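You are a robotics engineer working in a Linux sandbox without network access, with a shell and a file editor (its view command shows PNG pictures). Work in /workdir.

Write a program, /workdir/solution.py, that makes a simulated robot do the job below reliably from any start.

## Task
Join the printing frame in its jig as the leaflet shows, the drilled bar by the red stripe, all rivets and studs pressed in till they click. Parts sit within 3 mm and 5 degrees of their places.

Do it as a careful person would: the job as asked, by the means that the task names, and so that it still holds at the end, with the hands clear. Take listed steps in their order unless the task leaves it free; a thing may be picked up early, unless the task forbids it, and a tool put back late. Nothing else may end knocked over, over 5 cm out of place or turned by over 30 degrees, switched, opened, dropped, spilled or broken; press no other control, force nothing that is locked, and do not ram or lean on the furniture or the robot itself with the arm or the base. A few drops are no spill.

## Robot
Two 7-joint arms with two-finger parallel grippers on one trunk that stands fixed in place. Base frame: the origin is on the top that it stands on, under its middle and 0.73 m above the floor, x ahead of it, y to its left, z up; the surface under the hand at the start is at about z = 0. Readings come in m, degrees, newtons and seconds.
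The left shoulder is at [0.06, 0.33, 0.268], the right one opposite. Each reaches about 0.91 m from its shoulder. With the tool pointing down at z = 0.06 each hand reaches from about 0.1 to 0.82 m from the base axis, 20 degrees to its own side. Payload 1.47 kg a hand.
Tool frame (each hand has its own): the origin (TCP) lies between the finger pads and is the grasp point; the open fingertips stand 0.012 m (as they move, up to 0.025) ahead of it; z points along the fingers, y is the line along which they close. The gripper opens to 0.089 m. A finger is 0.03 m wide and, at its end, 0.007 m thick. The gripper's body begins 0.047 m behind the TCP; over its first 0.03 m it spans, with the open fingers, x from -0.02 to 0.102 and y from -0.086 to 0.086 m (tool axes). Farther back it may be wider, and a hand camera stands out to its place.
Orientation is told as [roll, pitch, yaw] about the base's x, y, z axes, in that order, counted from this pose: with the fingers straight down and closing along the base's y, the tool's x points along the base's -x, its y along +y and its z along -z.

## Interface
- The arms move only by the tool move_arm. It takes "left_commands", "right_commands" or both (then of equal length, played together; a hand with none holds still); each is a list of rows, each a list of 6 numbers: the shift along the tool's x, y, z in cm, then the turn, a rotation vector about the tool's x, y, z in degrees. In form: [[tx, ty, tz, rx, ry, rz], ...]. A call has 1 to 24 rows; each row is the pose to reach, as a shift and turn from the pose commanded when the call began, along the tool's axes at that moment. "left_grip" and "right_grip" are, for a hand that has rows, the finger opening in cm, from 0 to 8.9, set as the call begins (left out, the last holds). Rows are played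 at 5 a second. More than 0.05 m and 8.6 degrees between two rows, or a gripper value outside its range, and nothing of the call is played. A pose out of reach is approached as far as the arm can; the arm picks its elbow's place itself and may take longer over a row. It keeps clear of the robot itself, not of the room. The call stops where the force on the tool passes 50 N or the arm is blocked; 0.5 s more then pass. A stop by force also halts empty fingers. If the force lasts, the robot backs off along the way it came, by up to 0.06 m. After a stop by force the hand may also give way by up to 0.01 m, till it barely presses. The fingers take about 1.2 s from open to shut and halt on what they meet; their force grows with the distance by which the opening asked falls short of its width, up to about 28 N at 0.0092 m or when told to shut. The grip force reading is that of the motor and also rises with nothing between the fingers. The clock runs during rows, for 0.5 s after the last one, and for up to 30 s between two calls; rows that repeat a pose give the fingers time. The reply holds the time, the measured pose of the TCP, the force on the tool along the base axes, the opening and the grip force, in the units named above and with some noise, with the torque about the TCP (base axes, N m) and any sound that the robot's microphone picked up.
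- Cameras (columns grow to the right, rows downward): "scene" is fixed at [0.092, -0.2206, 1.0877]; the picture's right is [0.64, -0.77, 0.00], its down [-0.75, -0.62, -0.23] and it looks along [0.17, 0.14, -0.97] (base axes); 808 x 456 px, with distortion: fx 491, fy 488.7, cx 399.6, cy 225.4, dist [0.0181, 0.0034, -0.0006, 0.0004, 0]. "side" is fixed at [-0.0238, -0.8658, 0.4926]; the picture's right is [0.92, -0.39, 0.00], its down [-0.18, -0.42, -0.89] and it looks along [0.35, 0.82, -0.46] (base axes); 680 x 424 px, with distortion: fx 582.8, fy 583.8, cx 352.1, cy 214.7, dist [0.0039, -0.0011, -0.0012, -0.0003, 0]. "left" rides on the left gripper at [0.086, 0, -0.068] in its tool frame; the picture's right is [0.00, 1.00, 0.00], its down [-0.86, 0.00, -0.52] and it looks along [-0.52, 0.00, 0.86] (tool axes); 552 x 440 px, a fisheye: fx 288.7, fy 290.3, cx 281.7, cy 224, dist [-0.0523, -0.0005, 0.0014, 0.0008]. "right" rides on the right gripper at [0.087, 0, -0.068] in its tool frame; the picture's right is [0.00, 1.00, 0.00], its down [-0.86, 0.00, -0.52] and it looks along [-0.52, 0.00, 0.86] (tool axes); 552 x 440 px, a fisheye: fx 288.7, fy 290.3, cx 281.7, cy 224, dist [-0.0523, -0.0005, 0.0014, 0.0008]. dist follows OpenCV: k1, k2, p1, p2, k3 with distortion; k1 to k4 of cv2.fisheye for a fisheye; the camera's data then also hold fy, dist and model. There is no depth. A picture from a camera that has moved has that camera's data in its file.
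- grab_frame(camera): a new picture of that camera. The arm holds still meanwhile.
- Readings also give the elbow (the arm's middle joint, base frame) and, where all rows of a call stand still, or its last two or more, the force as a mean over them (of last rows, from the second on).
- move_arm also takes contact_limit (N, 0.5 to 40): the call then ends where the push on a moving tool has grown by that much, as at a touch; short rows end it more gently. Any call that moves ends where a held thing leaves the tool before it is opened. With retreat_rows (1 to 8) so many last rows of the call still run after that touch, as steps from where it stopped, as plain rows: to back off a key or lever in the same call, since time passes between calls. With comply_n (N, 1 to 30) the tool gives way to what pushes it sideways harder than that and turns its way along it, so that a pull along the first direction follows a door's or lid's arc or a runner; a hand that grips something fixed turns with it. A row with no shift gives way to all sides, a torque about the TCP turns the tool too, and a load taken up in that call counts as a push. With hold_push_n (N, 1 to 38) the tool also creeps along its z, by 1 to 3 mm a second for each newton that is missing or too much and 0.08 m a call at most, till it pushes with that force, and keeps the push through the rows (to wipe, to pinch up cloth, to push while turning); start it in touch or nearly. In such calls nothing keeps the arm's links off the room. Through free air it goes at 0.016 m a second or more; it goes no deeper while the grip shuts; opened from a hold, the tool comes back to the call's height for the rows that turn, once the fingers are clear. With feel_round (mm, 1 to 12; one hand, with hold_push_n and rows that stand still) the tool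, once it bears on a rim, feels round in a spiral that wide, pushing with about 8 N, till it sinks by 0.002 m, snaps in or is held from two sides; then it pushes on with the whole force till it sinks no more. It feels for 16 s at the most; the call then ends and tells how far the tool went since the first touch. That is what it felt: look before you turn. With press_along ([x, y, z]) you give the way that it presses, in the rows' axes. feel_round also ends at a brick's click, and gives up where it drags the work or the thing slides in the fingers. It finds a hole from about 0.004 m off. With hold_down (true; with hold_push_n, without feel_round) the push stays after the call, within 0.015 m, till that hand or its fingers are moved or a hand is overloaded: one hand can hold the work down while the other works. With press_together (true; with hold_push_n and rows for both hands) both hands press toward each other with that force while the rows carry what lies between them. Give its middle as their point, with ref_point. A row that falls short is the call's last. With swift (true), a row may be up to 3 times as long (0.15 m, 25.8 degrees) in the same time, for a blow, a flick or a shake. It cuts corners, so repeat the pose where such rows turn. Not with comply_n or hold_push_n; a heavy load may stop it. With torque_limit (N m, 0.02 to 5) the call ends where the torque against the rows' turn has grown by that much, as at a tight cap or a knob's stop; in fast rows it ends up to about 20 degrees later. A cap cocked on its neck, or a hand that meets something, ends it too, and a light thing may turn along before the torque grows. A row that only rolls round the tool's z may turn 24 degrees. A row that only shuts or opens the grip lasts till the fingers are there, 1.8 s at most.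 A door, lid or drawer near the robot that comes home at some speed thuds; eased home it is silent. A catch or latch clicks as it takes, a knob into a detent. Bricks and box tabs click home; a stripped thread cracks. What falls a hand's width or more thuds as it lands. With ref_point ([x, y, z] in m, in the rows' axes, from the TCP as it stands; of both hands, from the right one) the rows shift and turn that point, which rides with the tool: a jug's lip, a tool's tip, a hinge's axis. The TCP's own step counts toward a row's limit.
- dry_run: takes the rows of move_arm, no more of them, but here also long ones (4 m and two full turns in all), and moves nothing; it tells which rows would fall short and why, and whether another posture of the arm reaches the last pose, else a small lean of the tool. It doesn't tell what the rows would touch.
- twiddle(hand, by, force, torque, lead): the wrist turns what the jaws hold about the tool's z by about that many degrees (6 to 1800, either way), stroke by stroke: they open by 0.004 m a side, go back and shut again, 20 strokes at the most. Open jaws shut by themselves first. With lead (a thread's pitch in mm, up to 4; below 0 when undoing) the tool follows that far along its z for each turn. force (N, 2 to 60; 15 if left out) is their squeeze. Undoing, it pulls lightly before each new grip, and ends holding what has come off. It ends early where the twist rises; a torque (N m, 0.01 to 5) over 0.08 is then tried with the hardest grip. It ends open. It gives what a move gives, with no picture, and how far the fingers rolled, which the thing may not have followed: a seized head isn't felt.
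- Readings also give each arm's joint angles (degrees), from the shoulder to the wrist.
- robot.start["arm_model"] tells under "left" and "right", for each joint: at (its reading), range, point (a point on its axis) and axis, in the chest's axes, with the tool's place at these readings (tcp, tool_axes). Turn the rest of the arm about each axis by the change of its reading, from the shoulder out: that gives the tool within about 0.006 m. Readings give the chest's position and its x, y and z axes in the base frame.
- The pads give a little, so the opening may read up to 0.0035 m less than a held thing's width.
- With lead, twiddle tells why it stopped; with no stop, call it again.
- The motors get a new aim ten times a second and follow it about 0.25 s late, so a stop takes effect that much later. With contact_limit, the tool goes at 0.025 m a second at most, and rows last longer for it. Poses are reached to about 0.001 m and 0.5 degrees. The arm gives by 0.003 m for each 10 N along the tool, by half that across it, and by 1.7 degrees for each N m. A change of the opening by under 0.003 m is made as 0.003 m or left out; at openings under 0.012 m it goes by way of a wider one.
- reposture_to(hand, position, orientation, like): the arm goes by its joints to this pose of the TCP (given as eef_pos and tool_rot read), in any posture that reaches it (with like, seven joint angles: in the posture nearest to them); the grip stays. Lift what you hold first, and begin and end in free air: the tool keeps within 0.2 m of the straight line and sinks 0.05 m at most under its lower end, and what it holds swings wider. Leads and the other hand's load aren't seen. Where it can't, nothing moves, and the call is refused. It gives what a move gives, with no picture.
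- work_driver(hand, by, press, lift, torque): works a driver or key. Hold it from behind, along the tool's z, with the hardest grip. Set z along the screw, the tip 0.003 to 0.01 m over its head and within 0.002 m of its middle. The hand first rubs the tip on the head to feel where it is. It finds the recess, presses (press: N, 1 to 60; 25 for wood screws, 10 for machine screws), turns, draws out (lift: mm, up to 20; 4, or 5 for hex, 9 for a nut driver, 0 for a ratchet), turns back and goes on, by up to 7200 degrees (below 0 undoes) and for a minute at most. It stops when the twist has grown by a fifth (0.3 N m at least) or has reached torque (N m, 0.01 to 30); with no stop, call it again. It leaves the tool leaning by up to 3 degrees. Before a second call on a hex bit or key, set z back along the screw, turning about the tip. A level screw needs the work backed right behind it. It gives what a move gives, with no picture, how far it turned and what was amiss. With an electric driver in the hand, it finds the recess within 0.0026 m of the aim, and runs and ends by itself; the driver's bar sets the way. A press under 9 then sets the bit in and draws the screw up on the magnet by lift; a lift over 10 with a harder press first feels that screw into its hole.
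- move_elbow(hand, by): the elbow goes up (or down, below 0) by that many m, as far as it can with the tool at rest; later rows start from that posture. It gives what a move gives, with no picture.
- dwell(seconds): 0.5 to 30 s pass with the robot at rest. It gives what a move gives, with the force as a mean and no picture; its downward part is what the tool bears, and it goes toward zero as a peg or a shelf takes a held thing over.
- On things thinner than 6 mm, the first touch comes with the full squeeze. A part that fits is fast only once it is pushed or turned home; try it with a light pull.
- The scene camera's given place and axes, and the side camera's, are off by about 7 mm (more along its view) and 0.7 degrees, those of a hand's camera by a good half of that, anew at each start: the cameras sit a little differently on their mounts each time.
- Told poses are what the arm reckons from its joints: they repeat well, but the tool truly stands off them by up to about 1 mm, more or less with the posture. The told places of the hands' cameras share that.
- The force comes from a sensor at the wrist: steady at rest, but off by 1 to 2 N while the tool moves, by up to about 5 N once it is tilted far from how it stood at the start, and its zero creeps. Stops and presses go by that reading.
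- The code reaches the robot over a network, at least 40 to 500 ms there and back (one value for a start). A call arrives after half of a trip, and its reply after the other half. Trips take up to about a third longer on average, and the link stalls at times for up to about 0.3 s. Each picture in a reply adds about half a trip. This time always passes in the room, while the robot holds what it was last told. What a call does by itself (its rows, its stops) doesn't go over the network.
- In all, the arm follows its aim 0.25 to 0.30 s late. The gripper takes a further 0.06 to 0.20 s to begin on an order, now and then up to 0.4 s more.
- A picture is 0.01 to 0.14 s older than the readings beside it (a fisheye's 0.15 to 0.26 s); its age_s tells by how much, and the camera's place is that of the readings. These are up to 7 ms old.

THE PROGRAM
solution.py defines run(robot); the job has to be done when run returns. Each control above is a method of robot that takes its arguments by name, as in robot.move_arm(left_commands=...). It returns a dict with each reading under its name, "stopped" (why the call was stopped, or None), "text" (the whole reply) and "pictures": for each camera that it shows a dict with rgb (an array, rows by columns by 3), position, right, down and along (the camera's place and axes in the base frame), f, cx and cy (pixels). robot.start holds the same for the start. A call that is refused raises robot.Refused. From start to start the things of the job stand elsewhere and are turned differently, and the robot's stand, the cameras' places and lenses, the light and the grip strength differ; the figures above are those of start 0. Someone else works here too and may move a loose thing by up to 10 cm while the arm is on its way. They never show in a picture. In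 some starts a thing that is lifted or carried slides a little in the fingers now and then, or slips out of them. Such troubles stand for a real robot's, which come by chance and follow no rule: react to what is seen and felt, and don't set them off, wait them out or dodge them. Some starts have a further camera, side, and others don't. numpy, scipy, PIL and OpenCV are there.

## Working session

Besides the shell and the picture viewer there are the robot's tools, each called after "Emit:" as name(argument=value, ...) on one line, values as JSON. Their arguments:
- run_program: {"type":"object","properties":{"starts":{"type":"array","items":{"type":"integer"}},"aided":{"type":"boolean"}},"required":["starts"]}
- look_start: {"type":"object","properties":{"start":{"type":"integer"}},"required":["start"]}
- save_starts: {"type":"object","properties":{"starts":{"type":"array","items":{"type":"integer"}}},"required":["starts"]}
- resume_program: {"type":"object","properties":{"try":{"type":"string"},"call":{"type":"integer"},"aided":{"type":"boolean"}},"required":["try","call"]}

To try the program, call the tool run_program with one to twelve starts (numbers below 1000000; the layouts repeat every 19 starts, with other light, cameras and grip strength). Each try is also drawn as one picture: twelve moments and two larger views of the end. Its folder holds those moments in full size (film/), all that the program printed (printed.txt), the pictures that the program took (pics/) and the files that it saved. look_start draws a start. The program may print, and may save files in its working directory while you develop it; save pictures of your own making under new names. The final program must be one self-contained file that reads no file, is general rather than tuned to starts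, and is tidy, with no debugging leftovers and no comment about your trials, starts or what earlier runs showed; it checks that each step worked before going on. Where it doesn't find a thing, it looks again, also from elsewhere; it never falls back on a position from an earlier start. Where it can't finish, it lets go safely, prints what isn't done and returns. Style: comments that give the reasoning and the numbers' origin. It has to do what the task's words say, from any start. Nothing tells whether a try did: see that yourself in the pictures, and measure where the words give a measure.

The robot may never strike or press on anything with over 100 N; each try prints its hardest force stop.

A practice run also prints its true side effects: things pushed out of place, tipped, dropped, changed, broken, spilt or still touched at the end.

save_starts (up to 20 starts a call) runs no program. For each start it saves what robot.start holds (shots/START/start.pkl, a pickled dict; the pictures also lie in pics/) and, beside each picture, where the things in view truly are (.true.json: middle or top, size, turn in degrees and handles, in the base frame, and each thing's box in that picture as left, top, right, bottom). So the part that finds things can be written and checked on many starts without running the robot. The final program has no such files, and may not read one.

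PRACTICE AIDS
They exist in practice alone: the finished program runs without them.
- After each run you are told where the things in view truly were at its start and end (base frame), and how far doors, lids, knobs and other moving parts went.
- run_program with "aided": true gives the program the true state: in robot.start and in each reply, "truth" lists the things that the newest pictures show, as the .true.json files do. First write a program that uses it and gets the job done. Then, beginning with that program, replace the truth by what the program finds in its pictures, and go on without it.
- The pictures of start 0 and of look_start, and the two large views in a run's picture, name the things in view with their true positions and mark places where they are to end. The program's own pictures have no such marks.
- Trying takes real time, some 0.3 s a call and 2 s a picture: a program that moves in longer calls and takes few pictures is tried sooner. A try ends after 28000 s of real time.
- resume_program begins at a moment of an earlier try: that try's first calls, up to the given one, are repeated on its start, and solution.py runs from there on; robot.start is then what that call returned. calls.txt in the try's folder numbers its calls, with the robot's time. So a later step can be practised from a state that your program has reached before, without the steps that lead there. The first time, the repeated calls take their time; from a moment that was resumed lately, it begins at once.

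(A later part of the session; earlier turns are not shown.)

```bash
cd /workdir && cat src/c_kin.py src/d_vision.py
```

```text
# ---------------------------------------------------------------------------
# The arms: kinematics and the room that they take up
# ---------------------------------------------------------------------------

# Links as robot.start["arm_model"] gives them with all joints at zero. The joints then turn
# about z, y, z, y, z, y, z; the left arm counts the turns about z the other way.
UPPER_ARM = np.array([0.0525, 0, 0.293])
FOREARM = np.array([-0.0775, 0, 0.3425])
WRIST_TO_TCP = np.array([-0.076, 0, 0.2468])
FLANGE_TO_TOOL = np.diag([-1.0, -1.0, 1.0])

# Balls that cover the right arm's links, as the fixed cameras show them: (joint whose frame
# carries the ball, x, y, z, radius). The left arm is its mirror image.
LINK_BALLS = np.array(
    [(1, 0, y, 0, 0.07) for y in (-0.05, 0.05)]
    + [(2, 0, 0, z, 0.065) for z in (0.1, 0.17, 0.24)]
    + [(3, 0, y, 0, 0.064) for y in (-0.07, -0.03, 0.02)]
    + [(3, -0.06, -0.04, 0.05, 0.065), (3, -0.0775, 0, 0.1, 0.06), (3, -0.0775, 0, 0.16, 0.055)]
    + [(4, 0, -0.045, -0.13, 0.04), (4, 0, -0.085, -0.07, 0.04), (4, 0, -0.085, 0, 0.045)]
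    + [(4, 0, y, 0, 0.048) for y in (-0.04, 0.01)]
    + [(5, -0.076, 0, z, 0.048) for z in (-0.035, 0.01, 0.06)]
    + [(6, 0, 0, 0.11, 0.043)])


def turns(axis, radians):
    """A stack of rotations about y (axis 1) or z (axis 2)."""
    i, j = (2, 0) if axis == 1 else (0, 1)
    R = np.zeros(np.shape(radians) + (3, 3))
    R[..., axis, axis] = 1
    R[..., i, i] = R[..., j, j] = np.cos(radians)
    R[..., j, i] = np.sin(radians)
    R[..., i, j] = -np.sin(radians)
    return R


class Linkage:
    """One arm's joints. Postures are rows of seven angles in degrees, as the robot reads them."""

    def __init__(self, start, hand):
        model = start["arm_model"][hand]
        self.shoulder = np.array(model["point"][0]) + start["chest position"]
        self.limits = np.array(model["range"])
        self.sign = np.array([-1, 1, -1, 1, -1, 1, -1]) if hand == "left" else np.ones(7)

    def frames(self, q):
        """Origin and axes of each joint's frame, for a stack of postures."""
        q = np.radians(np.atleast_2d(q) * self.sign)
        R, axes = np.eye(3), []
        for i in range(7):
            R = R @ turns(2 - i % 2, q[:, i])
            axes.append(R)
        shoulder = np.tile(self.shoulder, (len(q), 1))
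        elbow = shoulder + axes[2] @ UPPER_ARM
        wrist = elbow + axes[3] @ FOREARM
        origins = [shoulder] * 3 + [elbow, wrist, wrist, wrist + axes[5][:, :, 0] * WRIST_TO_TCP[0]]
        return np.stack(origins, 1), np.stack(axes, 1)

    def tools(self, q):
        origins, axes = self.frames(q)
        T = np.tile(np.eye(4), (len(origins), 1, 1))
        T[:, :3, 3] = origins[:, 5] + axes[:, 5] @ WRIST_TO_TCP
        T[:, :3, :3] = axes[:, 6] @ FLANGE_TO_TOOL
        return T

    def balls(self, q):
        origins, axes = self.frames(q)
        k = LINK_BALLS[:, 0].astype(int)
        mirrored = LINK_BALLS[:, 1:4] * [1, self.sign[0], 1]
        return origins[:, k] + np.einsum("nkij,kj->nki", axes[:, k], mirrored)

    def slack(self, q):
        """Degrees left to the nearest joint limit."""
        return np.minimum(q - self.limits[:, 0], self.limits[:, 1] - q).min(-1)

    def postures(self, T):
        """Postures that reach the tool pose T: the last joint is swept and the others follow."""
        q7 = np.radians(np.arange(-174, 175, 1.5))
        R6 = T[:3, :3] @ FLANGE_TO_TOOL @ turns(2, -q7)
        reach = T[:3, 3] - R6 @ WRIST_TO_TCP - self.shoulder
        a, b = np.linalg.norm(UPPER_ARM), np.linalg.norm(FOREARM)
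        bend = ((reach ** 2).sum(1) - a * a - b * b) / (2 * a * b)
        q4 = np.arccos(np.clip(bend, -1, 1)) + np.radians(angle(UPPER_ARM, FOREARM))
        R4 = turns(1, q4)
        # The elbow swings round the line from shoulder to wrist till the axes of the fifth
        # and the sixth joint are square to each other.
        line, local_line = unit(reach), unit(UPPER_ARM + R4 @ FOREARM)
        local_across = np.cross(Y, local_line)
        along, across = (R4[:, :, 2] * local_line).sum(1), (R4[:, :, 2] * local_across).sum(1)
        slant = (R6[:, :, 1] * line).sum(1)
        side = R6[:, :, 1] - slant[:, None] * line
        swing = -along * slant / (across * np.linalg.norm(side, axis=1) + 1e-12)
        possible = (np.abs(bend) < 0.97) & (np.abs(swing) <= 1)
        local = np.stack([local_line, local_across, np.cross(local_line, local_across)], 1)
        found = []
        for way in (1, -1):
            sine = way * np.sqrt(np.clip(1 - swing ** 2, 0, 1))
            n = swing[:, None] * unit(side) + sine[:, None] * np.cross(line, unit(side))
            R3 = np.stack([line, n, np.cross(line, n)], 2) @ local
            rest = np.swapaxes(R3 @ R4, 1, 2) @ R6
            q5, q6 = np.arctan2(-rest[:, 0, 1], rest[:, 1, 1]), np.arctan2(-rest[:, 2, 0], rest[:, 2, 2])
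            for lean in (1, -1):
                q1 = np.arctan2(lean * R3[:, 1, 2], lean * R3[:, 0, 2])
                q2 = lean * np.arccos(np.clip(R3[:, 2, 2], -1, 1))
                q3 = np.arctan2(lean * R3[:, 2, 1], -lean * R3[:, 2, 0])
                found.append(np.column_stack([q1, q2, q3, q4, q5, q6, q7])[possible])
        q = np.degrees(np.vstack(found)) * self.sign
        return q[self.slack(q) > 0]

    def follow(self, q, T):
        """The posture at T that the least joint motion leads to from q, as in a row of move_arm."""
        q = np.array(q, float)
        for _ in range(30):
            origins, axes = (part[0] for part in self.frames(q))
            tcp = origins[5] + axes[5] @ WRIST_TO_TCP
            turn = Rotation.from_matrix(T[:3, :3] @ (axes[6] @ FLANGE_TO_TOOL).T).as_rotvec()
            error = np.r_[T[:3, 3] - tcp, 0.3 * turn]
            if np.linalg.norm(error) < 0.1 * MM:
                return q
            spin = np.array([axes[i][:, 2 - i % 2] for i in range(7)])
            J = np.vstack([np.cross(spin, tcp - origins).T, 0.3 * spin.T])
            step = J.T @ np.linalg.solve(J @ J.T + 1e-4 * np.eye(6), error)
            q += np.degrees(step * min(1, 0.15 / np.abs(step).max())) * self.sign
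        return None


# ---------------------------------------------------------------------------
# Pictures
# ---------------------------------------------------------------------------

def step(value, low, high):
    return np.clip((value - low) / (high - low), 0, 1)


def likeness(colour, material):
    """0 to 1: how much a colour looks like the material. The table's grey is (1, 1, 1)."""
    r, g, b = np.moveaxis(colour, -1, 0)
    light = (r + g + b) / 3
    green, blue = (g + 0.01) / (r + 0.01), (b + 0.01) / (r + 0.01)
    if material == "yellow":
        return step(blue, 0.62, 0.36) * step(green, 0.66, 0.76)
    if material == "red":
        return step(green, 0.68, 0.46)
    if material == "plate":
        return step(blue, 1.06, 1.17)
    if material == "black":
        return step(light, 0.72, 0.48) * step(blue, 0.72, 0.88) * (1 - step(blue, 1.12, 1.22) * step(light, 0.3, 0.5))
    if material == "hole":
        return step(light, 0.62, 0.32)
    if material == "paper":
        return step(light, 1.0, 1.5)
    timber = step(blue, 0.9, 0.76) * step(green, 0.5, 0.62)
    return timber * step(light, 0.45, 0.9) if material == "wood" else timber


def table_grey(rgb):
    """The table's colour in a wide picture, where it is the commonest nearly grey one."""
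    pixels = rgb.reshape(-1, 3)[::5].astype(float)
    light = pixels.mean(1)
    tint = pixels / np.maximum(light, 1)[:, None]
    lit = (light > 90) & (light < 200)
    grey = np.median(tint[lit & (np.abs(tint - 1).max(1) < 0.16)], axis=0)
    for _ in range(4):
        alike = lit & (np.abs(tint - grey).max(1) < 0.04)
        grey = np.median(tint[alike], axis=0)
    return grey * np.median(light[alike])


class Camera:
    """What is learnt about a hand's camera: its colour cast and how it really sits on its mount."""

    def __init__(self, rgb):
        self.grey = table_grey(rgb).astype(np.float32)
        self.mount = np.eye(4)


class View:
    """A picture of a hand's fisheye camera, with the tool's pose and opening at that time."""

    def __init__(self, camera, picture, tool, opening):
        self.camera, self.tool, self.opening = camera, tool, opening
        axes = np.column_stack([picture["right"], picture["down"], picture["along"]])
        self.told = pose(picture["position"], Rotation.from_matrix(axes).as_matrix())
        self.focal = np.array([picture["f"], picture["fy"]])
        self.centre = np.array([picture["cx"], picture["cy"]])
        self.lens = np.r_[picture["dist"][::-1], 1]
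        rgb = np.asarray(picture["rgb"], np.float32)
        self.colour = cv2.GaussianBlur(rgb, (0, 0), 0.8) / camera.grey
        self.maps = {}

    @property
    def T(self):
        return self.told @ self.camera.mount

    def project(self, points):
        local = apply(inv(self.T), points)
        radius = np.hypot(local[..., 0], local[..., 1]) + 1e-12
        off_axis = np.arctan2(radius, local[..., 2])
        scale = off_axis * np.polyval(self.lens, off_axis ** 2) / radius
        return self.centre + self.focal * local[..., :2] * scale[..., None]

    def rays(self, pixels):
        flat = (np.asarray(pixels, float) - self.centre) / self.focal
        radius = np.linalg.norm(flat, axis=-1) + 1e-12
        off_axis = radius
        for _ in range(6):
            off_axis = radius / np.polyval(self.lens, np.minimum(off_axis, 1.5) ** 2)
        local = np.concatenate([flat * (np.sin(off_axis) / radius)[..., None], np.cos(off_axis)[..., None]], -1)
        return local @ self.T[:3, :3].T

    def sample(self, image, pixels):
        """The image at these pixels, interpolated."""
        count = pixels[..., 0].size
        grid = np.zeros((count // 1024 + 1, 1024, 2), np.float32)
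        grid.reshape(-1, 2)[:count] = pixels.reshape(-1, 2)
        values = cv2.remap(image, grid, None, cv2.INTER_LINEAR)
        return values.reshape((-1,) + image.shape[2:])[:count].reshape(pixels.shape[:-1] + image.shape[2:])

    def map(self, material):
        if material not in self.maps:
            self.maps[material] = likeness(self.colour, material).astype(np.float32)
        return self.maps[material]

    def clear(self):
        """1 where the picture shows the room, 0 on the gripper and outside the lens's circle."""
        if "clear" not in self.maps:
            height, width = self.colour.shape[:2]
            mask = np.zeros((height, width), np.uint8)
            cv2.circle(mask, tuple(int(c) for c in self.centre), 280, 1, -1)
            for solid in gripper_shape(self.opening, with_camera=False):
                ends = solid.corners[solid.edges[:, :2]]
                points = ends[:, :1] + np.linspace(0, 1, 6)[:, None] * (ends[:, 1:] - ends[:, :1])
                pixels = np.clip(self.project(apply(self.tool, points.reshape(-1, 3))), -2000, 2000)
                cv2.fillConvexPoly(mask, cv2.convexHull(np.round(pixels).astype(np.int32)), 0)
            mask[[0, -1]] = mask[:, [0, -1]] = 0
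            self.maps["clear"] = cv2.erode(mask, np.ones((5, 5), np.uint8)).astype(np.float32)
        return self.maps["clear"]

    def sees(self, points):
        return self.sample(self.clear(), self.project(points)) > 0.5

    def cast(self, pixels, things):
        """Distance and material of what the models put at each pixel."""
        rays = self.rays(pixels)
        depth, material = np.full(len(rays), np.inf), np.full(len(rays), "", object)
        for thing in things:
            origin, local = apply(inv(thing.T), self.T[:3, 3]), rays @ thing.T[:3, :3]
            for solid in thing.solids:
                t = solid.entry(origin, local)
                material[t < depth] = solid.material
                depth = np.minimum(depth, t)
        return depth, material


# ---------------------------------------------------------------------------
# Fitting shapes to pictures by their edges
# ---------------------------------------------------------------------------

class Outline:
    """Points on the edges of a thing that a view should show, and where it does show them."""

    SPACING = 3.0  # pixels

    def __init__(self, view, thing, others=()):
        self.view, self.thing = view, thing
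        eye = apply(inv(thing.T), view.T[:3, 3])
        parts = [self.points_of(k, solid, eye) for k, solid in enumerate(thing.solids)]
        self.local, along, inward, self.crease, self.solid, self.edge = (np.concatenate(p) for p in zip(*parts))
        world = apply(thing.T, self.local)
        self.pixel = view.project(world)
        tangent = unit(view.project(apply(thing.T, self.local + 1e-4 * along)) - self.pixel + 1e-12)
        self.normal = tangent[:, ::-1] * [1, -1]
        inner = view.project(apply(thing.T, self.local + 1e-4 * inward)) - self.pixel
        self.normal *= np.where((inner * self.normal).sum(1) > 0, -1, 1)[:, None]
        self.material = np.array([solid.material for solid in thing.solids], object)[self.solid]
        self.keep(view.sample(view.clear(), self.pixel) > 0.5)
        # An edge counts where nothing hides it and another material lies beyond it.
        things = [thing, *others]
        distance = np.linalg.norm(apply(thing.T, self.local) - view.T[:3, 3], axis=1)
        front, _ = view.cast(self.pixel, things)
        _, inside = view.cast(self.pixel - 1.5 * self.normal, things)
        behind, outside = view.cast(self.pixel + 1.5 * self.normal, things)
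        open_beyond = (outside != self.material) & (behind > distance - 4 * MM)
        self.keep((front > distance - 1.5 * MM) & (inside == self.material) & (self.crease | open_beyond))

    def points_of(self, number, solid, eye):
        facing = solid.planes[:, :3] @ eye + solid.planes[:, 3] > 0
        first, second = facing[solid.edges[:, 2]], facing[solid.edges[:, 3]]
        # Wood has too little contrast in its outline alone. Its upper faces are lit best, so the
        # sharp edges between those and the sides show as well.
        normals = solid.planes[solid.edges[:, 2:], :3]
        rise = normals @ self.thing.T[2, :3]
        crease = first & second & (rise.max(1) > 0.8) & (solid.material == "wood")
        chosen = np.flatnonzero((first != second) | crease)
        a, b = solid.corners[solid.edges[chosen, 0]], solid.corners[solid.edges[chosen, 1]]
        length = np.linalg.norm(np.subtract(*self.view.project(apply(self.thing.T, [a, b]))), axis=1)
        count = np.clip(np.round(length / self.SPACING), 1, 60).astype(int)
        index = np.repeat(np.arange(len(chosen)), count)
        share = (np.arange(len(index)) - np.repeat(np.cumsum(count) - count, count) + 0.5) / count[index]
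        local = a[index] + share[:, None] * (b - a)[index]
        edge = chosen[index]
        lower_face = normals[edge, rise[edge].argmin(1)]
        inward = np.where(crease[edge, None], -lower_face, unit(solid.middle - local))
        return local, unit(b - a)[index], inward, crease[edge], np.full(len(edge), number), edge

    def keep(self, mask):
        for name in ("local", "crease", "solid", "edge", "pixel", "normal", "material"):
            setattr(self, name, getattr(self, name)[mask])

    def measure(self, reach):
        """Searches `reach` pixels to both sides for the real edges: their offset and how sure it is."""
        steps = np.arange(-reach - 3, reach + 3.1, 0.5)
        tangent = self.normal[:, ::-1] * [1, -1]
        line = self.pixel[:, None] + steps[:, None] * self.normal[:, None]
        colour = np.mean([self.view.sample(self.view.colour, line + side * tangent[:, None])
                          for side in (-1, 0, 1)], axis=0)
        change = colour[:, 4:-8] - colour[:, 8:-4]  # inside minus outside, a pixel to each side
        slope = np.linalg.norm(change, axis=2)
        strength = np.zeros_like(slope)
        for material in set(self.material):
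            rows = self.material == material
            like = likeness(colour[rows], material)
            inside, outside = like[:, 2:-10], like[:, 10:-2]
            strength[rows] = np.maximum(inside - outside, 0) * step(slope[rows], 0.03, 0.25)
        darker = step(change.mean(2), 0.015, 0.2) * likeness(colour[:, 2:-10], "timber")
        strength = np.where((self.material == "wood")[:, None], np.maximum(strength, darker), strength)
        # The edge lies where the colour changes fastest; of several, the nearer is likelier.
        peak = (slope[:, 1:-1] >= slope[:, :-2]) & (slope[:, 1:-1] > slope[:, 2:])
        places = steps[7:-7]
        best = (peak * np.sqrt(strength[:, 1:-1]) * np.exp(-(places / reach) ** 2)).argmax(1)
        rows = np.arange(len(best))
        before, here, after = (slope[rows, best + k] for k in range(3))
        self.offset = places[best] + np.clip(0.25 * (before - after) / (before - 2 * here + after - 1e-9), -0.25, 0.25)
        self.sure = peak[rows, best] * step(strength[rows, best + 1], 0.02, 0.4)
        self.found = self.pixel + self.offset[:, None] * self.normal
        return self

    def errors(self):
        """Offsets of the found edges as things stand now, and their change as a point moves."""
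        world = apply(self.thing.T, self.local)
        pixel = self.view.project(world)
        rate = np.column_stack([((self.view.project(world + 1e-5 * axis) - pixel) * self.normal).sum(1) / 1e-5
                                for axis in (X, Y, Z)])
        return ((self.found - pixel) * self.normal).sum(1), rate, world

    def weights(self, error, reach):
        return self.sure / (1 + (error / max(0.6, 0.25 * reach)) ** 2) ** 2

    def hits(self):
        return self.sure * np.exp(-(self.offset / 1.3) ** 2)


FLAT = (1, 1, 0, 0, 0, 1)  # a thing that lies on the table shifts along it and turns about z
FREE = (1, 1, 1, 1, 1, 1)
ROUND = (1, 1, 1, 1, 1, 0)  # a turn about its own axis doesn't show


def fit(thing, views, freedom=FREE, reaches=(6, 4, 3, 3), others=()):
    """Moves the thing, along and about its own axes, till its edges match those in the views."""
    free = np.array(freedom, bool)
    damping = np.diag(1 / np.array([5 * MM] * 3 + [0.1] * 3)[free] ** 2)
    for reach in reaches:
        outlines = [Outline(view, thing, others).measure(reach) for view in views]
        for _ in range(3):
            H, g = damping.copy(), np.zeros(free.sum())
            for outline in outlines:
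                error, rate, _ = outline.errors()
                rate = rate @ thing.T[:3, :3]
                J = np.hstack([rate, np.cross(outline.local, rate)])[:, free]
                weighted = J.T * outline.weights(error, reach)
                H, g = H + weighted @ J, g + weighted @ error
            twist = np.zeros(6)
            twist[free] = np.linalg.solve(H, g)
            thing.T = thing.T @ nudge(twist)
    return thing


def support(thing, views, others=(), where=None):
    """The share of the thing's visible edge points at which the views do show an edge."""
    hits = []
    for view in views:
        outline = Outline(view, thing, others).measure(3)
        hits.append(outline.hits() if where is None else outline.hits()[where(outline)])
    hits = np.concatenate(hits)
    return hits.sum() / (len(hits) + 10)
```

```bash
cd /workdir && cat src/e_room.py dev/rec.py dev/e3.py dev/base.py
```

```text
# ---------------------------------------------------------------------------
# The room, and moving in it
# ---------------------------------------------------------------------------

class Trouble(Exception):
    """A step that didn't work out; the job looks again and tries anew."""


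# The table stands in a corner. With the robot's stand at its nearest, the walls are 0.55 m to
# the left and 0.75 m ahead. A camera's pole leans back from between the arms, whose own
# columns are 0.1 m thick on feet of 0.13 m.
FIXTURES = Thing("fixtures", [
    box((-900, 900), (540, 900), (-100, 1200), "room"),
    box((740, 900), (-900, 900), (-100, 1200), "room"),
    box((-120, 90), (-50, 50), (0, 120), "room"),
    box((-700, 50), (-40, 40), (0, 1200), "room"),
    *(turned([(0, 68), (215, 50)], "room", (60, y)) for y in (-330, 330))], np.eye(4))

WRIST_BALLS = LINK_BALLS[:, 0] >= 4
OUTER_BALLS = LINK_BALLS[:, 0] >= 2
UPPER_BALLS = LINK_BALLS[:, 0] <= 2
LINK_MARGIN = 8 * MM


def skin(solids, spacing):
    """Points along the edges of solids."""
    points = []
    for solid in solids:
        if not solid.marking:
            points.append(solid.corners)
            for a, b in solid.corners[solid.edges[:, :2]]:
                count = int(np.linalg.norm(b - a) / spacing)
                points.append(a + np.linspace(0, 1, count + 2)[1:-1, None] * (b - a))
    return np.vstack(points)


class Hand:
    """The room that a gripper takes up at some opening, with what it holds, in the tool's frame."""

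    def __init__(self, opening, load=None):
        shape = gripper_shape(opening)
        self.thing = Thing("gripper", shape, np.eye(4))
        fingers, body = skin(shape[1:3] + shape[4:6], 6 * MM), skin(shape[:1] + shape[3::3] + shape[7:], 25 * MM)
        held = np.zeros((0, 3)) if load is None else apply(load.T, skin(load.solids, 20 * MM))
        self.points = np.vstack([fingers, body, held])
        # The body is known less well than the fingers, and is given 4 mm more.
        self.pads = np.r_[np.zeros(len(fingers)), np.full(len(body), 4 * MM), np.zeros(len(held))]


def room_around(points, pads, things, far=0.06):
    """Free room round each stack of points (..., n, 3), as far as `far`."""
    flat, pad = points.reshape(-1, 3), np.broadcast_to(pads, points.shape[:-1]).ravel()
    gap = np.full(len(flat), far)
    for thing in things:
        corners = thing.corners()
        beyond = np.maximum(corners.min(0) - flat, flat - corners.max(0)).max(1)
        near = beyond - pad < far
        if near.any():
            gap[near] = np.minimum(gap[near], np.maximum(thing.gap(flat[near]), beyond[near]) - pad[near])
    return gap.reshape(points.shape[:-1]).min(-1)


def room_between(points, pads, balls, radii, far=0.06):
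    """Free room between each stack of points (m, n, 3) and each stack of balls (m or 1, k, 3)."""
    squared = ((points ** 2).sum(2)[:, :, None] + (balls ** 2).sum(2)[:, None]
               - 2 * points @ np.swapaxes(balls, 1, 2))
    return np.minimum((np.sqrt(np.maximum(squared, 0)) - radii - np.reshape(pads, (-1, 1))).min((1, 2)), far)


def hand_room(T, hand, things):
    """Free room round a hand at the tool pose T: to the table and the things."""
    points = apply(T, hand.points)
    room = min((points[:, 2] - hand.pads).min(), room_around(points, hand.pads, [FIXTURES, *things]))
    # Small things could stand between those points, so they are also tried against the solids.
    for thing in things:
        if thing.kind in PINS and np.linalg.norm(thing.position - T[:3, 3]) < 0.25:
            room = min(room, hand.thing.at(T).gap(thing.corners()).min())
    return room


class Arm:
    """One arm: its readings, its camera, and moves that are checked against the known things."""

    def __init__(self, robot, name, scene):
        self.robot, self.name, self.scene = robot, name, scene
        self.linkage = Linkage(robot.start, name)
        self.side = 1 if name == "left" else -1
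        self.other = None
        self.load = None  # the held thing, at its pose in the tool's frame
        self.read(robot.start)
        picture = robot.start["pictures"][name]
        self.camera = Camera(picture["rgb"])
        self.first_view = View(self.camera, picture, self.T, self.opening)
        self.told_mount = inv(self.T) @ self.first_view.told

    def read(self, reply):
        name = self.name
        axes = Rotation.from_euler("xyz", reply[name + "_tool_rot"], degrees=True).as_matrix() @ DOWN
        self.T = pose(reply[name + "_eef_pos"], axes)
        self.q = np.array(reply[name + "_joint angles"], float)
        self.opening = max(0.0, reply[name + "_width"])
        self.squeeze = reply[name + "_finger_force"]
        self.force = np.array(reply[name + "_ft_force"], float)
        self.reply = reply

    def call(self, control, **arguments):
        reply = getattr(self.robot, control)(**arguments)
        self.read(reply)
        self.other.read(reply)
        return reply

    def look(self):
        picture = self.robot.grab_frame(camera=self.name)["pictures"][self.name]
        view = View(self.camera, picture, self.T, self.opening)
        view.tool = view.told @ inv(self.told_mount)  # finer than the reading, which is rounded
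        return view

    def hand(self):
        return Hand(self.opening, self.load)

    # -- planning

    def link_room(self, postures, hand, things):
        """Free room round the links, and between the hand and both arms, for each posture."""
        balls, radii = self.linkage.balls(postures), LINK_BALLS[:, 4]
        tools = self.linkage.tools(postures)
        points = hand.points[::4] @ np.swapaxes(tools[:, :3, :3], 1, 2) + tools[:, None, :3, 3]
        pads, padded = hand.pads[::4], radii + LINK_MARGIN
        other_balls = self.other.linkage.balls(self.other.q)
        other_hand = apply(self.other.T, Hand(self.other.opening).points[::4])[None]
        return np.min([
            (balls[..., 2] - padded).min(1),
            room_around(balls[:, OUTER_BALLS][:, 2:], padded[OUTER_BALLS][2:], [FIXTURES, *things]),
            room_between(balls[:, WRIST_BALLS], radii[WRIST_BALLS], balls[:, UPPER_BALLS], radii[UPPER_BALLS]),
            room_between(points, pads, balls[:, ~WRIST_BALLS], radii[~WRIST_BALLS]),
            room_between(balls, padded, other_balls, padded),
            room_between(points, pads, other_balls, padded),
            room_between(other_hand, 0, balls, padded)], axis=0)

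    def path_room(self, postures, hand, things):
        """Free room round the whole arm at each posture of a path."""
        tools = self.linkage.tools(postures)
        points = hand.points[::2] @ np.swapaxes(tools[:, :3, :3], 1, 2) + tools[:, None, :3, 3]
        other_hand = Hand(self.other.opening).thing.at(self.other.T)
        return np.min([(points[..., 2] - hand.pads[::2]).min(1),
                       room_around(points, hand.pads[::2], [FIXTURES, other_hand, *things]),
                       self.link_room(postures, hand, things)], axis=0)

    def strain(self, postures):
        """How awkward postures are. Plain ones, far from the limits, are the most predictable."""
        q = np.atleast_2d(postures)
        twisted = (q[:, 0] / 120) ** 2 + (q[:, 2] / 70) ** 2 + (q[:, 4] / 120) ** 2
        return twisted + (np.maximum(25 - self.linkage.slack(q), 0) / 15) ** 2

    def choose(self, poses, hand, things, start=None):
        """Postures for tool poses that are to follow one another by straight moves, and their cost.

        The last pose is the tight one: the posture is chosen there, and followed backward.
        """
        candidates = self.linkage.postures(poses[-1])
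        candidates = candidates[self.linkage.slack(candidates) > 3]
        if not len(candidates):
            return None
        start = self.q if start is None else start
        cost = self.strain(candidates) + np.abs(candidates - start).max(1) / 200
        order = np.argsort(cost)[:160]
        candidates, cost = candidates[order], cost[order]
        room = self.link_room(candidates, hand, things)
        cost = cost + 2 * (np.maximum(0.03 - room, 0) / 0.03) ** 2
        for k in [k for k in np.argsort(cost) if room[k] > 0][:12:3]:
            chain = [candidates[k]]
            for T in poses[-2::-1]:
                q = self.linkage.follow(chain[0], T)
                if q is None or self.linkage.slack(q) < 3 or self.link_room(q, hand, things)[0] < 0:
                    break
                chain.insert(0, q)
            else:
                return chain, cost[k]
        return None

    def route(self, goal, things):
        """Postures to pass on the way to the goal, so that moves by the joints touch nothing."""
        hand = self.hand()
        ends = self.path_room(np.array([self.q, goal]), hand, things)

        def open_way(a, b):
            share = np.linspace(0, 1, int(np.abs(b - a).max() / 4) + 3)
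            path = a + share[:, None] * (b - a)
            # 20 mm of room are asked for, less only near an end that has less itself.
            need = np.min([np.full(len(path), 0.02)]
                          + [room - 2 * MM + 0.0005 * np.abs(path - end).max(1)
                             for room, end in zip(ends, (self.q, goal))], axis=0)
            return (self.path_room(path, hand, things) >= need).all()

        def raised(q, by):
            return self.linkage.follow(q, shifted(self.linkage.tools(q)[0], by * Z))

        if open_way(self.q, goal):
            return [goal]
        for height in (0.05, 0.1, 0.17):
            way = [self.q, raised(self.q, height), raised(goal, height), goal]
            if all(q is not None and self.linkage.slack(q) > 2 for q in way[1:3]):
                if all(open_way(a, b) for a, b in zip(way, way[1:])):
                    return way[1:]
        # Failing that, two trees of postures grow from both ends till they meet.
        random = np.random.default_rng(0)
        trees = [[[self.q]], [[goal]]]
        for attempt in range(400):
            aim = self.q + random.random() * (goal - self.q) + random.normal(0, 10 + attempt / 8, 7)
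            if self.linkage.slack(aim) < 5 or self.path_room(aim[None], hand, things)[0] < 0.03:
                continue
            reached = []
            for tree in trees:
                branch = min(tree, key=lambda way: np.abs(way[-1] - aim).sum())
                if open_way(branch[-1], aim):
                    tree.append(branch + [aim])
                    reached.append(tree[-1])
            if len(reached) == 2:
                return reached[0][1:] + reached[1][-2::-1]
        raise Trouble("the %s arm finds no free way" % self.name)

    # -- moving

    def swing(self, goal, splits=3):
        """One move by the joints. The robot refuses wide arcs, so those are cut in two."""
        T = self.linkage.tools(goal)[0]
        try:
            reply = self.call("reposture_to", hand=self.name, position=T[:3, 3].tolist(), like=goal.tolist(),
                              orientation=Rotation.from_matrix(T[:3, :3] @ DOWN).as_euler("xyz", True).tolist())
        except self.robot.Refused as refusal:
            if not splits:
                raise Trouble("a move of the %s arm is refused: %s" % (self.name, refusal))
            self.swing((self.q + goal) / 2, splits - 1)
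            return self.swing(goal, splits - 1)
        if reply["stopped"]:
            raise Trouble("the %s arm was stopped: %s" % (self.name, reply["stopped"]))

    def travel(self, goal, things=None):
        if np.abs(goal - self.q).max() > 0.5:
            for q in self.route(goal, self.scene.things() if things is None else things):
                self.swing(q)

    def travel_to(self, T):
        choice = self.choose([T], self.hand(), self.scene.things())
        if choice is None:
            raise Trouble("the %s arm can't reach %s" % (self.name, np.round(T[:3, 3], 2)))
        self.travel(choice[0][0])

    def line(self, T, stride=0.025, opening=None, rest=0, **options):
        """A straight move of the tool in rows `stride` long. Returns why it stopped, if it did."""
        start = self.T
        distance, turn = apart(start, T)
        count = int(np.clip(np.ceil(distance / stride), 1, 24 - rest))
        count = max(count, int(np.ceil(max(distance / 0.045, turn / 6))))
        rows = []
        for k in range(1, count + 1):
            local = inv(start) @ between(start, T, k / count)
            rows.append([*(100 * local[:3, 3]), *Rotation.from_matrix(local[:3, :3]).as_rotvec(degrees=True)])
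        arguments = {self.name + "_commands": np.array(rows + rows[-1:] * rest).tolist(), **options}
        if opening is not None:
            arguments[self.name + "_grip"] = 100 * opening
        return self.call("move_arm", **arguments)["stopped"]

    def set_opening(self, opening):
        self.line(self.T, opening=opening)


import pickle as _pk, time as _tm
class Recorder:
    """Development only: logs calls and keeps the pictures."""
    def __init__(s, robot, quiet=False):
        s.r=robot; s.start=robot.start; s.Refused=robot.Refused; s.log=[]; s.n=0; s.last=robot.start; s.t0=_tm.time(); s.lines=[]; s.quiet=quiet
    def say(s,*a):
        s.lines.append(' '.join(str(x) for x in a))
        if not s.quiet: print(*a)
    def __getattr__(s, name):
        def f(**kw):
            try: r=getattr(s.r,name)(**kw)
            except s.Refused as e:
                s.say('  [refused %s: %s]'%(name,e)); raise
            s.n+=1
            if name=='grab_frame':
                c=kw['camera']; p=dict(r['pictures'][c]); p['rgb']=cv2.imencode('.png',p['rgb'])[1]
                s.log.append(dict(n=s.n,cam=c,pic=p,truth=r.get('truth'),read={k:v for k,v in s.last.items() if k not in('pictures','text','truth','arm_model')}))
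                s.say('  [%d picture %d %s]'%(s.n,len(s.log)-1,c))
            elif 'left_eef_pos' in r:
                s.last=r; h=kw.get('hand') or ('left' if 'left_commands' in kw else 'right')
                extra=[l for l in r['text'].split('\n') if not re.match(r'(t:|left_|right_|chest|left joints|right joints)',l)]
                opt={k:(np.round(v,2).tolist()) for k,v in kw.items() if k not in('hand','position','orientation','left_commands','right_commands','like')}
                dq=' dq=%.0f'%np.abs(np.array(kw['like'])-r[h+'_joint angles']).max() if 'like' in kw else ''
                s.say('  [%d %s %s t=%.0f/%.0f p=%s r=%s F=%s w=%.1f/%.0f q=%s%s %s %s]'%(s.n,name[:4],h[0],r['t'],_tm.time()-s.t0,np.round(np.array(r[h+'_eef_pos'])*1000,1).tolist(),r[h+'_tool_rot'],r[h+'_ft_force'],r[h+'_width']*1000,r[h+'_finger_force'],np.round(r[h+'_joint angles']).astype(int).tolist(),dq,opt or '',' | '.join(extra)))
            return r
        return f
    def save(s):
        _pk.dump(dict(start=s.start,log=s.log),open('log.pkl','wb')); open('trace.txt','w').write('\n'.join(s.lines)+'\n')


class Sc:
    def __init__(s,t): s.t=t
    def things(s): return s.t
def truth_things(start):
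    out=[]
    for t in start['truth']:
        sx,sy,sz=np.array(t['size'])*500; T=upright(*t['centre'],t['yaw'])
        if 'leaflet' in t['name']: out.append(Thing('leaflet',[Solid([(x,y,z) for x in(-sx,sx) for y,z in((-sy,-sz),(sy,-sz),(sy,sz),(sy-70,sz))],'paper')],T))
        else: out.append(Thing(t['name'],[box((-sx,sx),(-sy,sy),(-sz,sz),'x')],T))
    return out
def aim_at(arm,P,yaw,pitch,d,below=-8):
    R=rot(Z,yaw)@rot(Y,pitch)@DOWN; cam=R@arm.told_mount[:3,:3]
    ray=cam@np.array([0,np.sin(np.radians(below)),np.cos(np.radians(below))])
    return pose(np.array(P)-d*ray-R@arm.told_mount[:3,3],R)
def run(robot):
    robot=Recorder(robot)
    try: go(robot)
    finally: robot.save()
def go(robot):
    sc=Sc(truth_things(robot.start)); tr={t['name']:t for t in robot.start['truth']}
    L,R=Arm(robot,'left',sc),Arm(robot,'right',sc); L.other,R.other=R,L
    J=np.array(tr['frame jig']['centre'])*[1,1,0]
    def shot(a,T):
        try:
            if hand_room(T,a.hand(),sc.things())<0.015: print('tight'); return
            a.travel_to(T); a.look()
        except Trouble as e: print('T',e)
    R.travel_to(looking_down((0.32,-0.50,0.25),-60))
    for a in (L,R):
        for yaw,pitch,d in ((0,20,0.33),(-80,20,0.3),(-170,0,0.3),(80,20,0.3),(40,-20,0.3),(-40,45,0.3)):
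            shot(a,aim_at(a,J,yaw*a.side,pitch,d))
        a.set_opening(0.026); a.look(); a.set_opening(0.0); a.look()
        for P in (J+[0,0.03*a.side,0],np.array([0.14,0.17*a.side,0])):
            T=looking_down(P+[0,0,0.1],-60*a.side); a.travel_to(T); a.line(shifted(T,-0.055*Z))
            for k in range(3):
                print('  precise',np.round((a.T[:3,3]-P-[0,0,0.045])*1000,1)); a.line(shifted(T,-0.055*Z))
            a.line(shifted(T,-0.08*Z),stride=0.0012,contact_limit=3); a.line(a.T,rest=2)
            a.line(T)
        a.set_opening(0.088)
        if a is L:
            B=np.array([0.32,0.28,0.02])
            for P,yaw,pitch,d in ((B,0,20,0.36),(B,-90,20,0.33),(B,90,20,0.33),(B+[0.08,0.05,0],-90,10,0.22),(B+[-0.05,0.05,0],-90,10,0.22),(B+[0.06,-0.03,0],-150,10,0.22)): shot(a,aim_at(a,P,yaw,pitch,d))
            a.travel_to(looking_down((0.33,0.33,0.3),-60))
        else:
            B=np.array(tr['rivet board']['centre'])
            for yaw,pitch,d in ((0,20,0.36),(90,20,0.33),(-90,20,0.33)): shot(a,aim_at(a,B,yaw,pitch,d))
            ps=[t for t in robot.start['truth'] if 'push' in t['name']][:3]+[t for t in robot.start['truth'] if 'stud' in t['name']][:1]
            for t in ps:
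                for yaw,pitch in ((20,-10),(100,0),(180,-15)): shot(a,aim_at(a,t['centre'],yaw,pitch,0.19))
import sys,pickle,glob,json,os,time
for f in sorted(glob.glob('/workdir/src/[a-y]*.py')): exec(compile(open(f).read(),f,'exec'))
np.set_printoptions(precision=4,suppress=True,linewidth=170)
def draw(view,things,k=2,crop=None,meas=True):
    im=np.clip(view.colour[:,:,::-1]*150,0,255).astype(np.uint8); im=cv2.resize(im,None,fx=k,fy=k,interpolation=cv2.INTER_CUBIC)
    for t in things:
        o=Outline(view,t,[u for u in things if u is not t]).measure(3)
        for p,h in zip(o.pixel,o.hits()):
            cv2.circle(im,tuple(np.round(((p+0.5)*k-0.5)*16).astype(int)),16,(0,255,0) if h>0.4 else (255,0,255),-1,cv2.LINE_AA,4)
    cs,_=cv2.findContours(cv2.resize(view.clear(),None,fx=k,fy=k).astype(np.uint8),cv2.RETR_LIST,cv2.CHAIN_APPROX_NONE); cv2.drawContours(im,cs,-1,(255,128,0),1)
    if crop is not None:
        P,s=crop; c=(view.project(np.array(P))+0.5)*k; im=cv2.getRectSubPix(im,(s,s),(float(c[0]),float(c[1])))
    return im
def mosaic(ims,n,name='/workdir/v/a.png'):
    ims=list(ims)
    while len(ims)%n: ims.append(ims[0]*0)
    cv2.imwrite(name,np.vstack([np.hstack(ims[i:i+n]) for i in range(0,len(ims),n)]))
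def dimfit(groups,fn,par,free,reaches=(8,6,4,3,3,3),cams=True):
    """groups: list of (thing, freedom, views, others); fits poses, camera mounts and shape parameters"""
    cl=list({id(v.camera):v.camera for g in groups for v in g[2]}.values()) if cams else []
    n=len(free)+6*len(groups)+6*len(cl)
    for reach in reaches:
        base=fn(**par); D=[[ (b.corners-a.corners)/0.01 for a,b in zip(base,fn(**{**par,k:par[k]+0.01}))] for k in free]
        H=np.zeros((n,n)); g=np.zeros(n); E=[]
        for gi,(t,fr,views,oth) in enumerate(groups):
            t.solids=base
            for v in views:
                o=Outline(v,t,oth).measure(reach)
                if not len(o.local): continue
                e,rate,w=o.errors(); J=np.zeros((len(e),n)); rl=rate@t.T[:3,:3]
                for si,s in enumerate(base):
                    m=o.solid==si
                    if not m.any(): continue
                    i0,i1=s.edges[o.edge[m],0],s.edges[o.edge[m],1]
                    f=(np.linalg.norm(o.local[m]-s.corners[i0],axis=1)/np.linalg.norm(s.corners[i1]-s.corners[i0],axis=1))[:,None]
                    for k in range(len(free)): J[m,k]=((D[k][si][i0]*(1-f)+D[k][si][i1]*f)*rl[m]).sum(1)
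                a=len(free)+6*gi; J[:,a:a+6]=np.hstack([rl,np.cross(o.local,rl)])*np.array(fr)
                if cams:
                    a=len(free)+6*len(groups)+6*[id(c) for c in cl].index(id(v.camera)); rc=rate@v.T[:3,:3]
                    J[:,a:a+6]=-np.hstack([rc,np.cross(apply(inv(v.T),w),rc)])
                W=o.weights(e,reach); H+=(J.T*W)@J; g+=(J.T*W)@e; E+=list(o.hits())
        H+=np.diag(np.r_[[0.3]*len(free),([4e4]*3+[100]*3)*(len(groups)+len(cl))]); x=np.linalg.solve(H,g)
        for k,name in enumerate(free): par[name]+=x[k]
        for gi,G in enumerate(groups): a=len(free)+6*gi; G[0].T=G[0].T@nudge(x[a:a+6])
        for ci,c in enumerate(cl): a=len(free)+6*len(groups)+6*ci; c.mount=c.mount@nudge(x[a:a+6])
    for G in groups: G[0].solids=fn(**par)
    print('hits %.2f'%np.mean(E),{k:round(float(v),2) for k,v in par.items()})
    return par
def tw(T): return np.r_[T[:3,3]*1000,Rotation.from_matrix(T[:3,:3]).as_rotvec(degrees=True)].round(2)
def load(run):
    D=pickle.load(open(glob.glob(f'/workdir/runs/{run}*/log.pkl')[0],'rb')); st=D['start']
    C={h:Camera(st['pictures'][h]['rgb']) for h in ('left','right')}; V=[]
    def tool(r,h): return pose(r[h+'_eef_pos'],Rotation.from_euler('xyz',r[h+'_tool_rot'],degrees=True).as_matrix()@DOWN)
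    M={h:inv(tool(st,h))@View(C[h],st['pictures'][h],None,0).told for h in C}
    for l in D['log']:
        h=l['cam']; p=dict(l['pic']); p['rgb']=cv2.imdecode(p['rgb'],1)
        if h not in C: V.append(p); continue
        v=View(C[h],p,None,l['read'][h+'_width']); v.tool=v.told@inv(M[h]); v.hand=h; v.truth=l['truth']; v.read=l['read']; v.n=l['n']; V.append(v)
    return st,C,V
```

Emit:
run_program(starts=[0], aided=true)

```text
start 0: the program ran to its end; ended at 224 s after 110 calls; force stops 0; side effects: none; picture: runs/006_start0/film.png
truly, at the start (base frame, m): frame jig middle [0.308, -0.011, 0.015], turned -90.0 degrees; short bar middle [0.356, 0.383, 0.021], turned 176.0 degrees; drilled long bar middle [0.31, 0.322, 0.021], turned -2.0 degrees; short bar middle [0.307, 0.264, 0.021], turned -2.0 degrees; plain long bar middle [0.305, 0.206, 0.021], turned -2.0 degrees; black push rivet middle [0.296, -0.227, 0.007], turned 63.0 degrees; black push rivet middle [0.271, -0.378, 0.028], turned -90.0 degrees; black push rivet middle [0.297, -0.196, 0.007], turned 35.0 degrees; black push rivet middle [0.373, -0.432, 0.008], turned -67.0 degrees; red register stud middle [0.401, -0.318, 0.036], turned -90.0 degrees; red register stud middle [0.401, -0.378, 0.036], turned -90.0 degrees; frame leaflet middle [0.578, 0.023, 0.133], turned -91.0 degrees; rivet board middle [0.336, -0.348, 0.017], turned -90.0 degrees; timber board middle [0.312, 0.293, 0.009], turned -92.0 degrees
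truly, at the end (base frame, m): frame jig middle [0.308, -0.011, 0.015], turned -90.0 degrees; short bar middle [0.356, 0.383, 0.021], turned 176.0 degrees; drilled long bar middle [0.31, 0.322, 0.021], turned -2.0 degrees; short bar middle [0.307, 0.264, 0.021], turned -2.0 degrees; plain long bar middle [0.305, 0.206, 0.021], turned -2.0 degrees; black push rivet middle [0.296, -0.227, 0.007], turned 63.0 degrees; black push rivet middle [0.271, -0.378, 0.028], turned -90.0 degrees; black push rivet middle [0.297, -0.196, 0.007], turned 35.0 degrees; black push rivet middle [0.373, -0.432, 0.008], turned -67.0 degrees; red register stud middle [0.401, -0.318, 0.036], turned -90.0 degrees; red register stud middle [0.401, -0.378, 0.036], turned -90.0 degrees; rivet board middle [0.336, -0.348, 0.017], turned -90.0 degrees; timber board middle [0.312, 0.293, 0.009], turned -92.0 degrees; frame leaflet middle [0.578, 0.023, 0.133], turned -91.0 degrees
141, -49, -50] {'right_grip': 8.8} ]
  [81 repo r t=161/136 p=[374.5, -347.8, 282.7] r=[-0.2, 20.0, 0.0] F=[-0.2, 0.0, 0.0] w=88.3/0 q=[75, -38, -60, 120, -24, 101, -154] dq=1  ]
  [82 picture 20 right]
  [83 repo r t=168/141 p=[335.9, -307.4, 252.8] r=[0.0, 20.0, 90.2] F=[0.0, 0.3, 0.3] w=88.3/0 q=[2, -37, 14, 146, -11, 76, 107] dq=2  ]
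  [84 picture 21 right]
  [85 repo r t=174/146 p=[336.0, -388.0, 253.2] r=[-0.1, 20.0, -90.2] F=[0.0, -0.3, -0.2] w=88.3/0 q=[-10, -34, -14, 143, 11, 77, -114] dq=0  ]
  [86 picture 22 right]
  [87 repo r t=176/148 p=[289.5, -228.7, 113.9] r=[-0.2, -10.0, 20.1] F=[-0.3, 0.5, 0.6] w=88.3/0 q=[37, -48, -18, 177, -22, 42, -161] dq=1  ]
  [88 picture 23 right]
  [89 repo r t=183/153 p=[293.7, -215.1, 113.6] r=[-0.2, 0.0, 100.2] F=[-0.1, -0.1, 0.2] w=88.3/0 q=[11, -34, 17, 167, 13, 47, 96] dq=2  ]
  [90 picture 24 right]
  [91 repo r t=186/156 p=[312.0, -227.1, 113.7] r=[-0.1, -15.0, 180.0] F=[-0.3, 0.0, 0.2] w=88.3/0 q=[19, -17, 0, 153, 6, 58, 15] dq=1  ]
  [92 picture 25 right]
  [93 repo r t=191/159 p=[264.0, -380.1, 135.2] r=[0.1, -9.9, 20.2] F=[0.1, -0.3, 0.2] w=88.3/0 q=[-60, -24, 26, 155, -153, -45, -75] dq=2  ]
  [94 picture 26 right]
  [95 repo r t=195/163 p=[268.9, -365.6, 134.1] r=[-0.2, 0.0, 100.0] F=[0.1, -0.2, 0.1] w=88.3/0 q=[-7, -52, -3, 173, -2, 59, 72] dq=2  ]
  [96 picture 27 right]
  [97 repo r t=198/166 p=[287.3, -378.4, 133.9] r=[-0.1, -15.0, 180.0] F=[-0.2, -0.2, 0.1] w=88.3/0 q=[-4, -28, -5, 158, -5, 65, -6] dq=0  ]
  [98 picture 28 right]
  [99 repo r t=203/169 p=[290.5, -197.8, 114.2] r=[-0.1, -10.0, 19.9] F=[0.1, -0.3, 0.1] w=88.3/0 q=[40, -42, -12, 174, -16, 38, -158] dq=1  ]
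  [100 picture 29 right]
  [101 repo r t=210/173 p=[294.8, -183.8, 113.5] r=[0.0, 0.0, 100.0] F=[0.2, -0.1, 0.2] w=88.3/0 q=[18, -30, 15, 164, 10, 45, 104] dq=2  ]
  [102 picture 30 right]
  [103 repo r t=213/176 p=[313.0, -195.4, 113.4] r=[-0.1, -14.9, -179.8] F=[-0.1, -0.1, 0.1] w=88.3/0 q=[20, -14, 4, 151, 8, 58, 18] dq=2  ]
  [104 picture 31 right]
  [105 repo r t=217/179 p=[395.4, -320.2, 143.4] r=[-0.1, -9.9, 20.1] F=[0.0, -0.3, 0.0] w=88.3/0 q=[-7, -26, 7, 159, 11, 38, 152] dq=2  ]
  [106 picture 32 right]
  [107 repo r t=220/181 p=[398.9, -306.3, 142.8] r=[0.0, 0.0, 100.1] F=[0.1, 0.0, 0.0] w=88.3/0 q=[3, -18, 1, 150, 0, 48, 83] dq=1  ]
  [108 picture 33 right]
  [109 repo r t=223/183 p=[416.8, -318.4, 142.7] r=[0.0, -15.1, -179.8] F=[-0.1, 0.0, 0.1] w=88.3/0 q=[9, -3, -7, 133, 0, 65, 2] dq=6  ]
  [110 picture 34 right]
```

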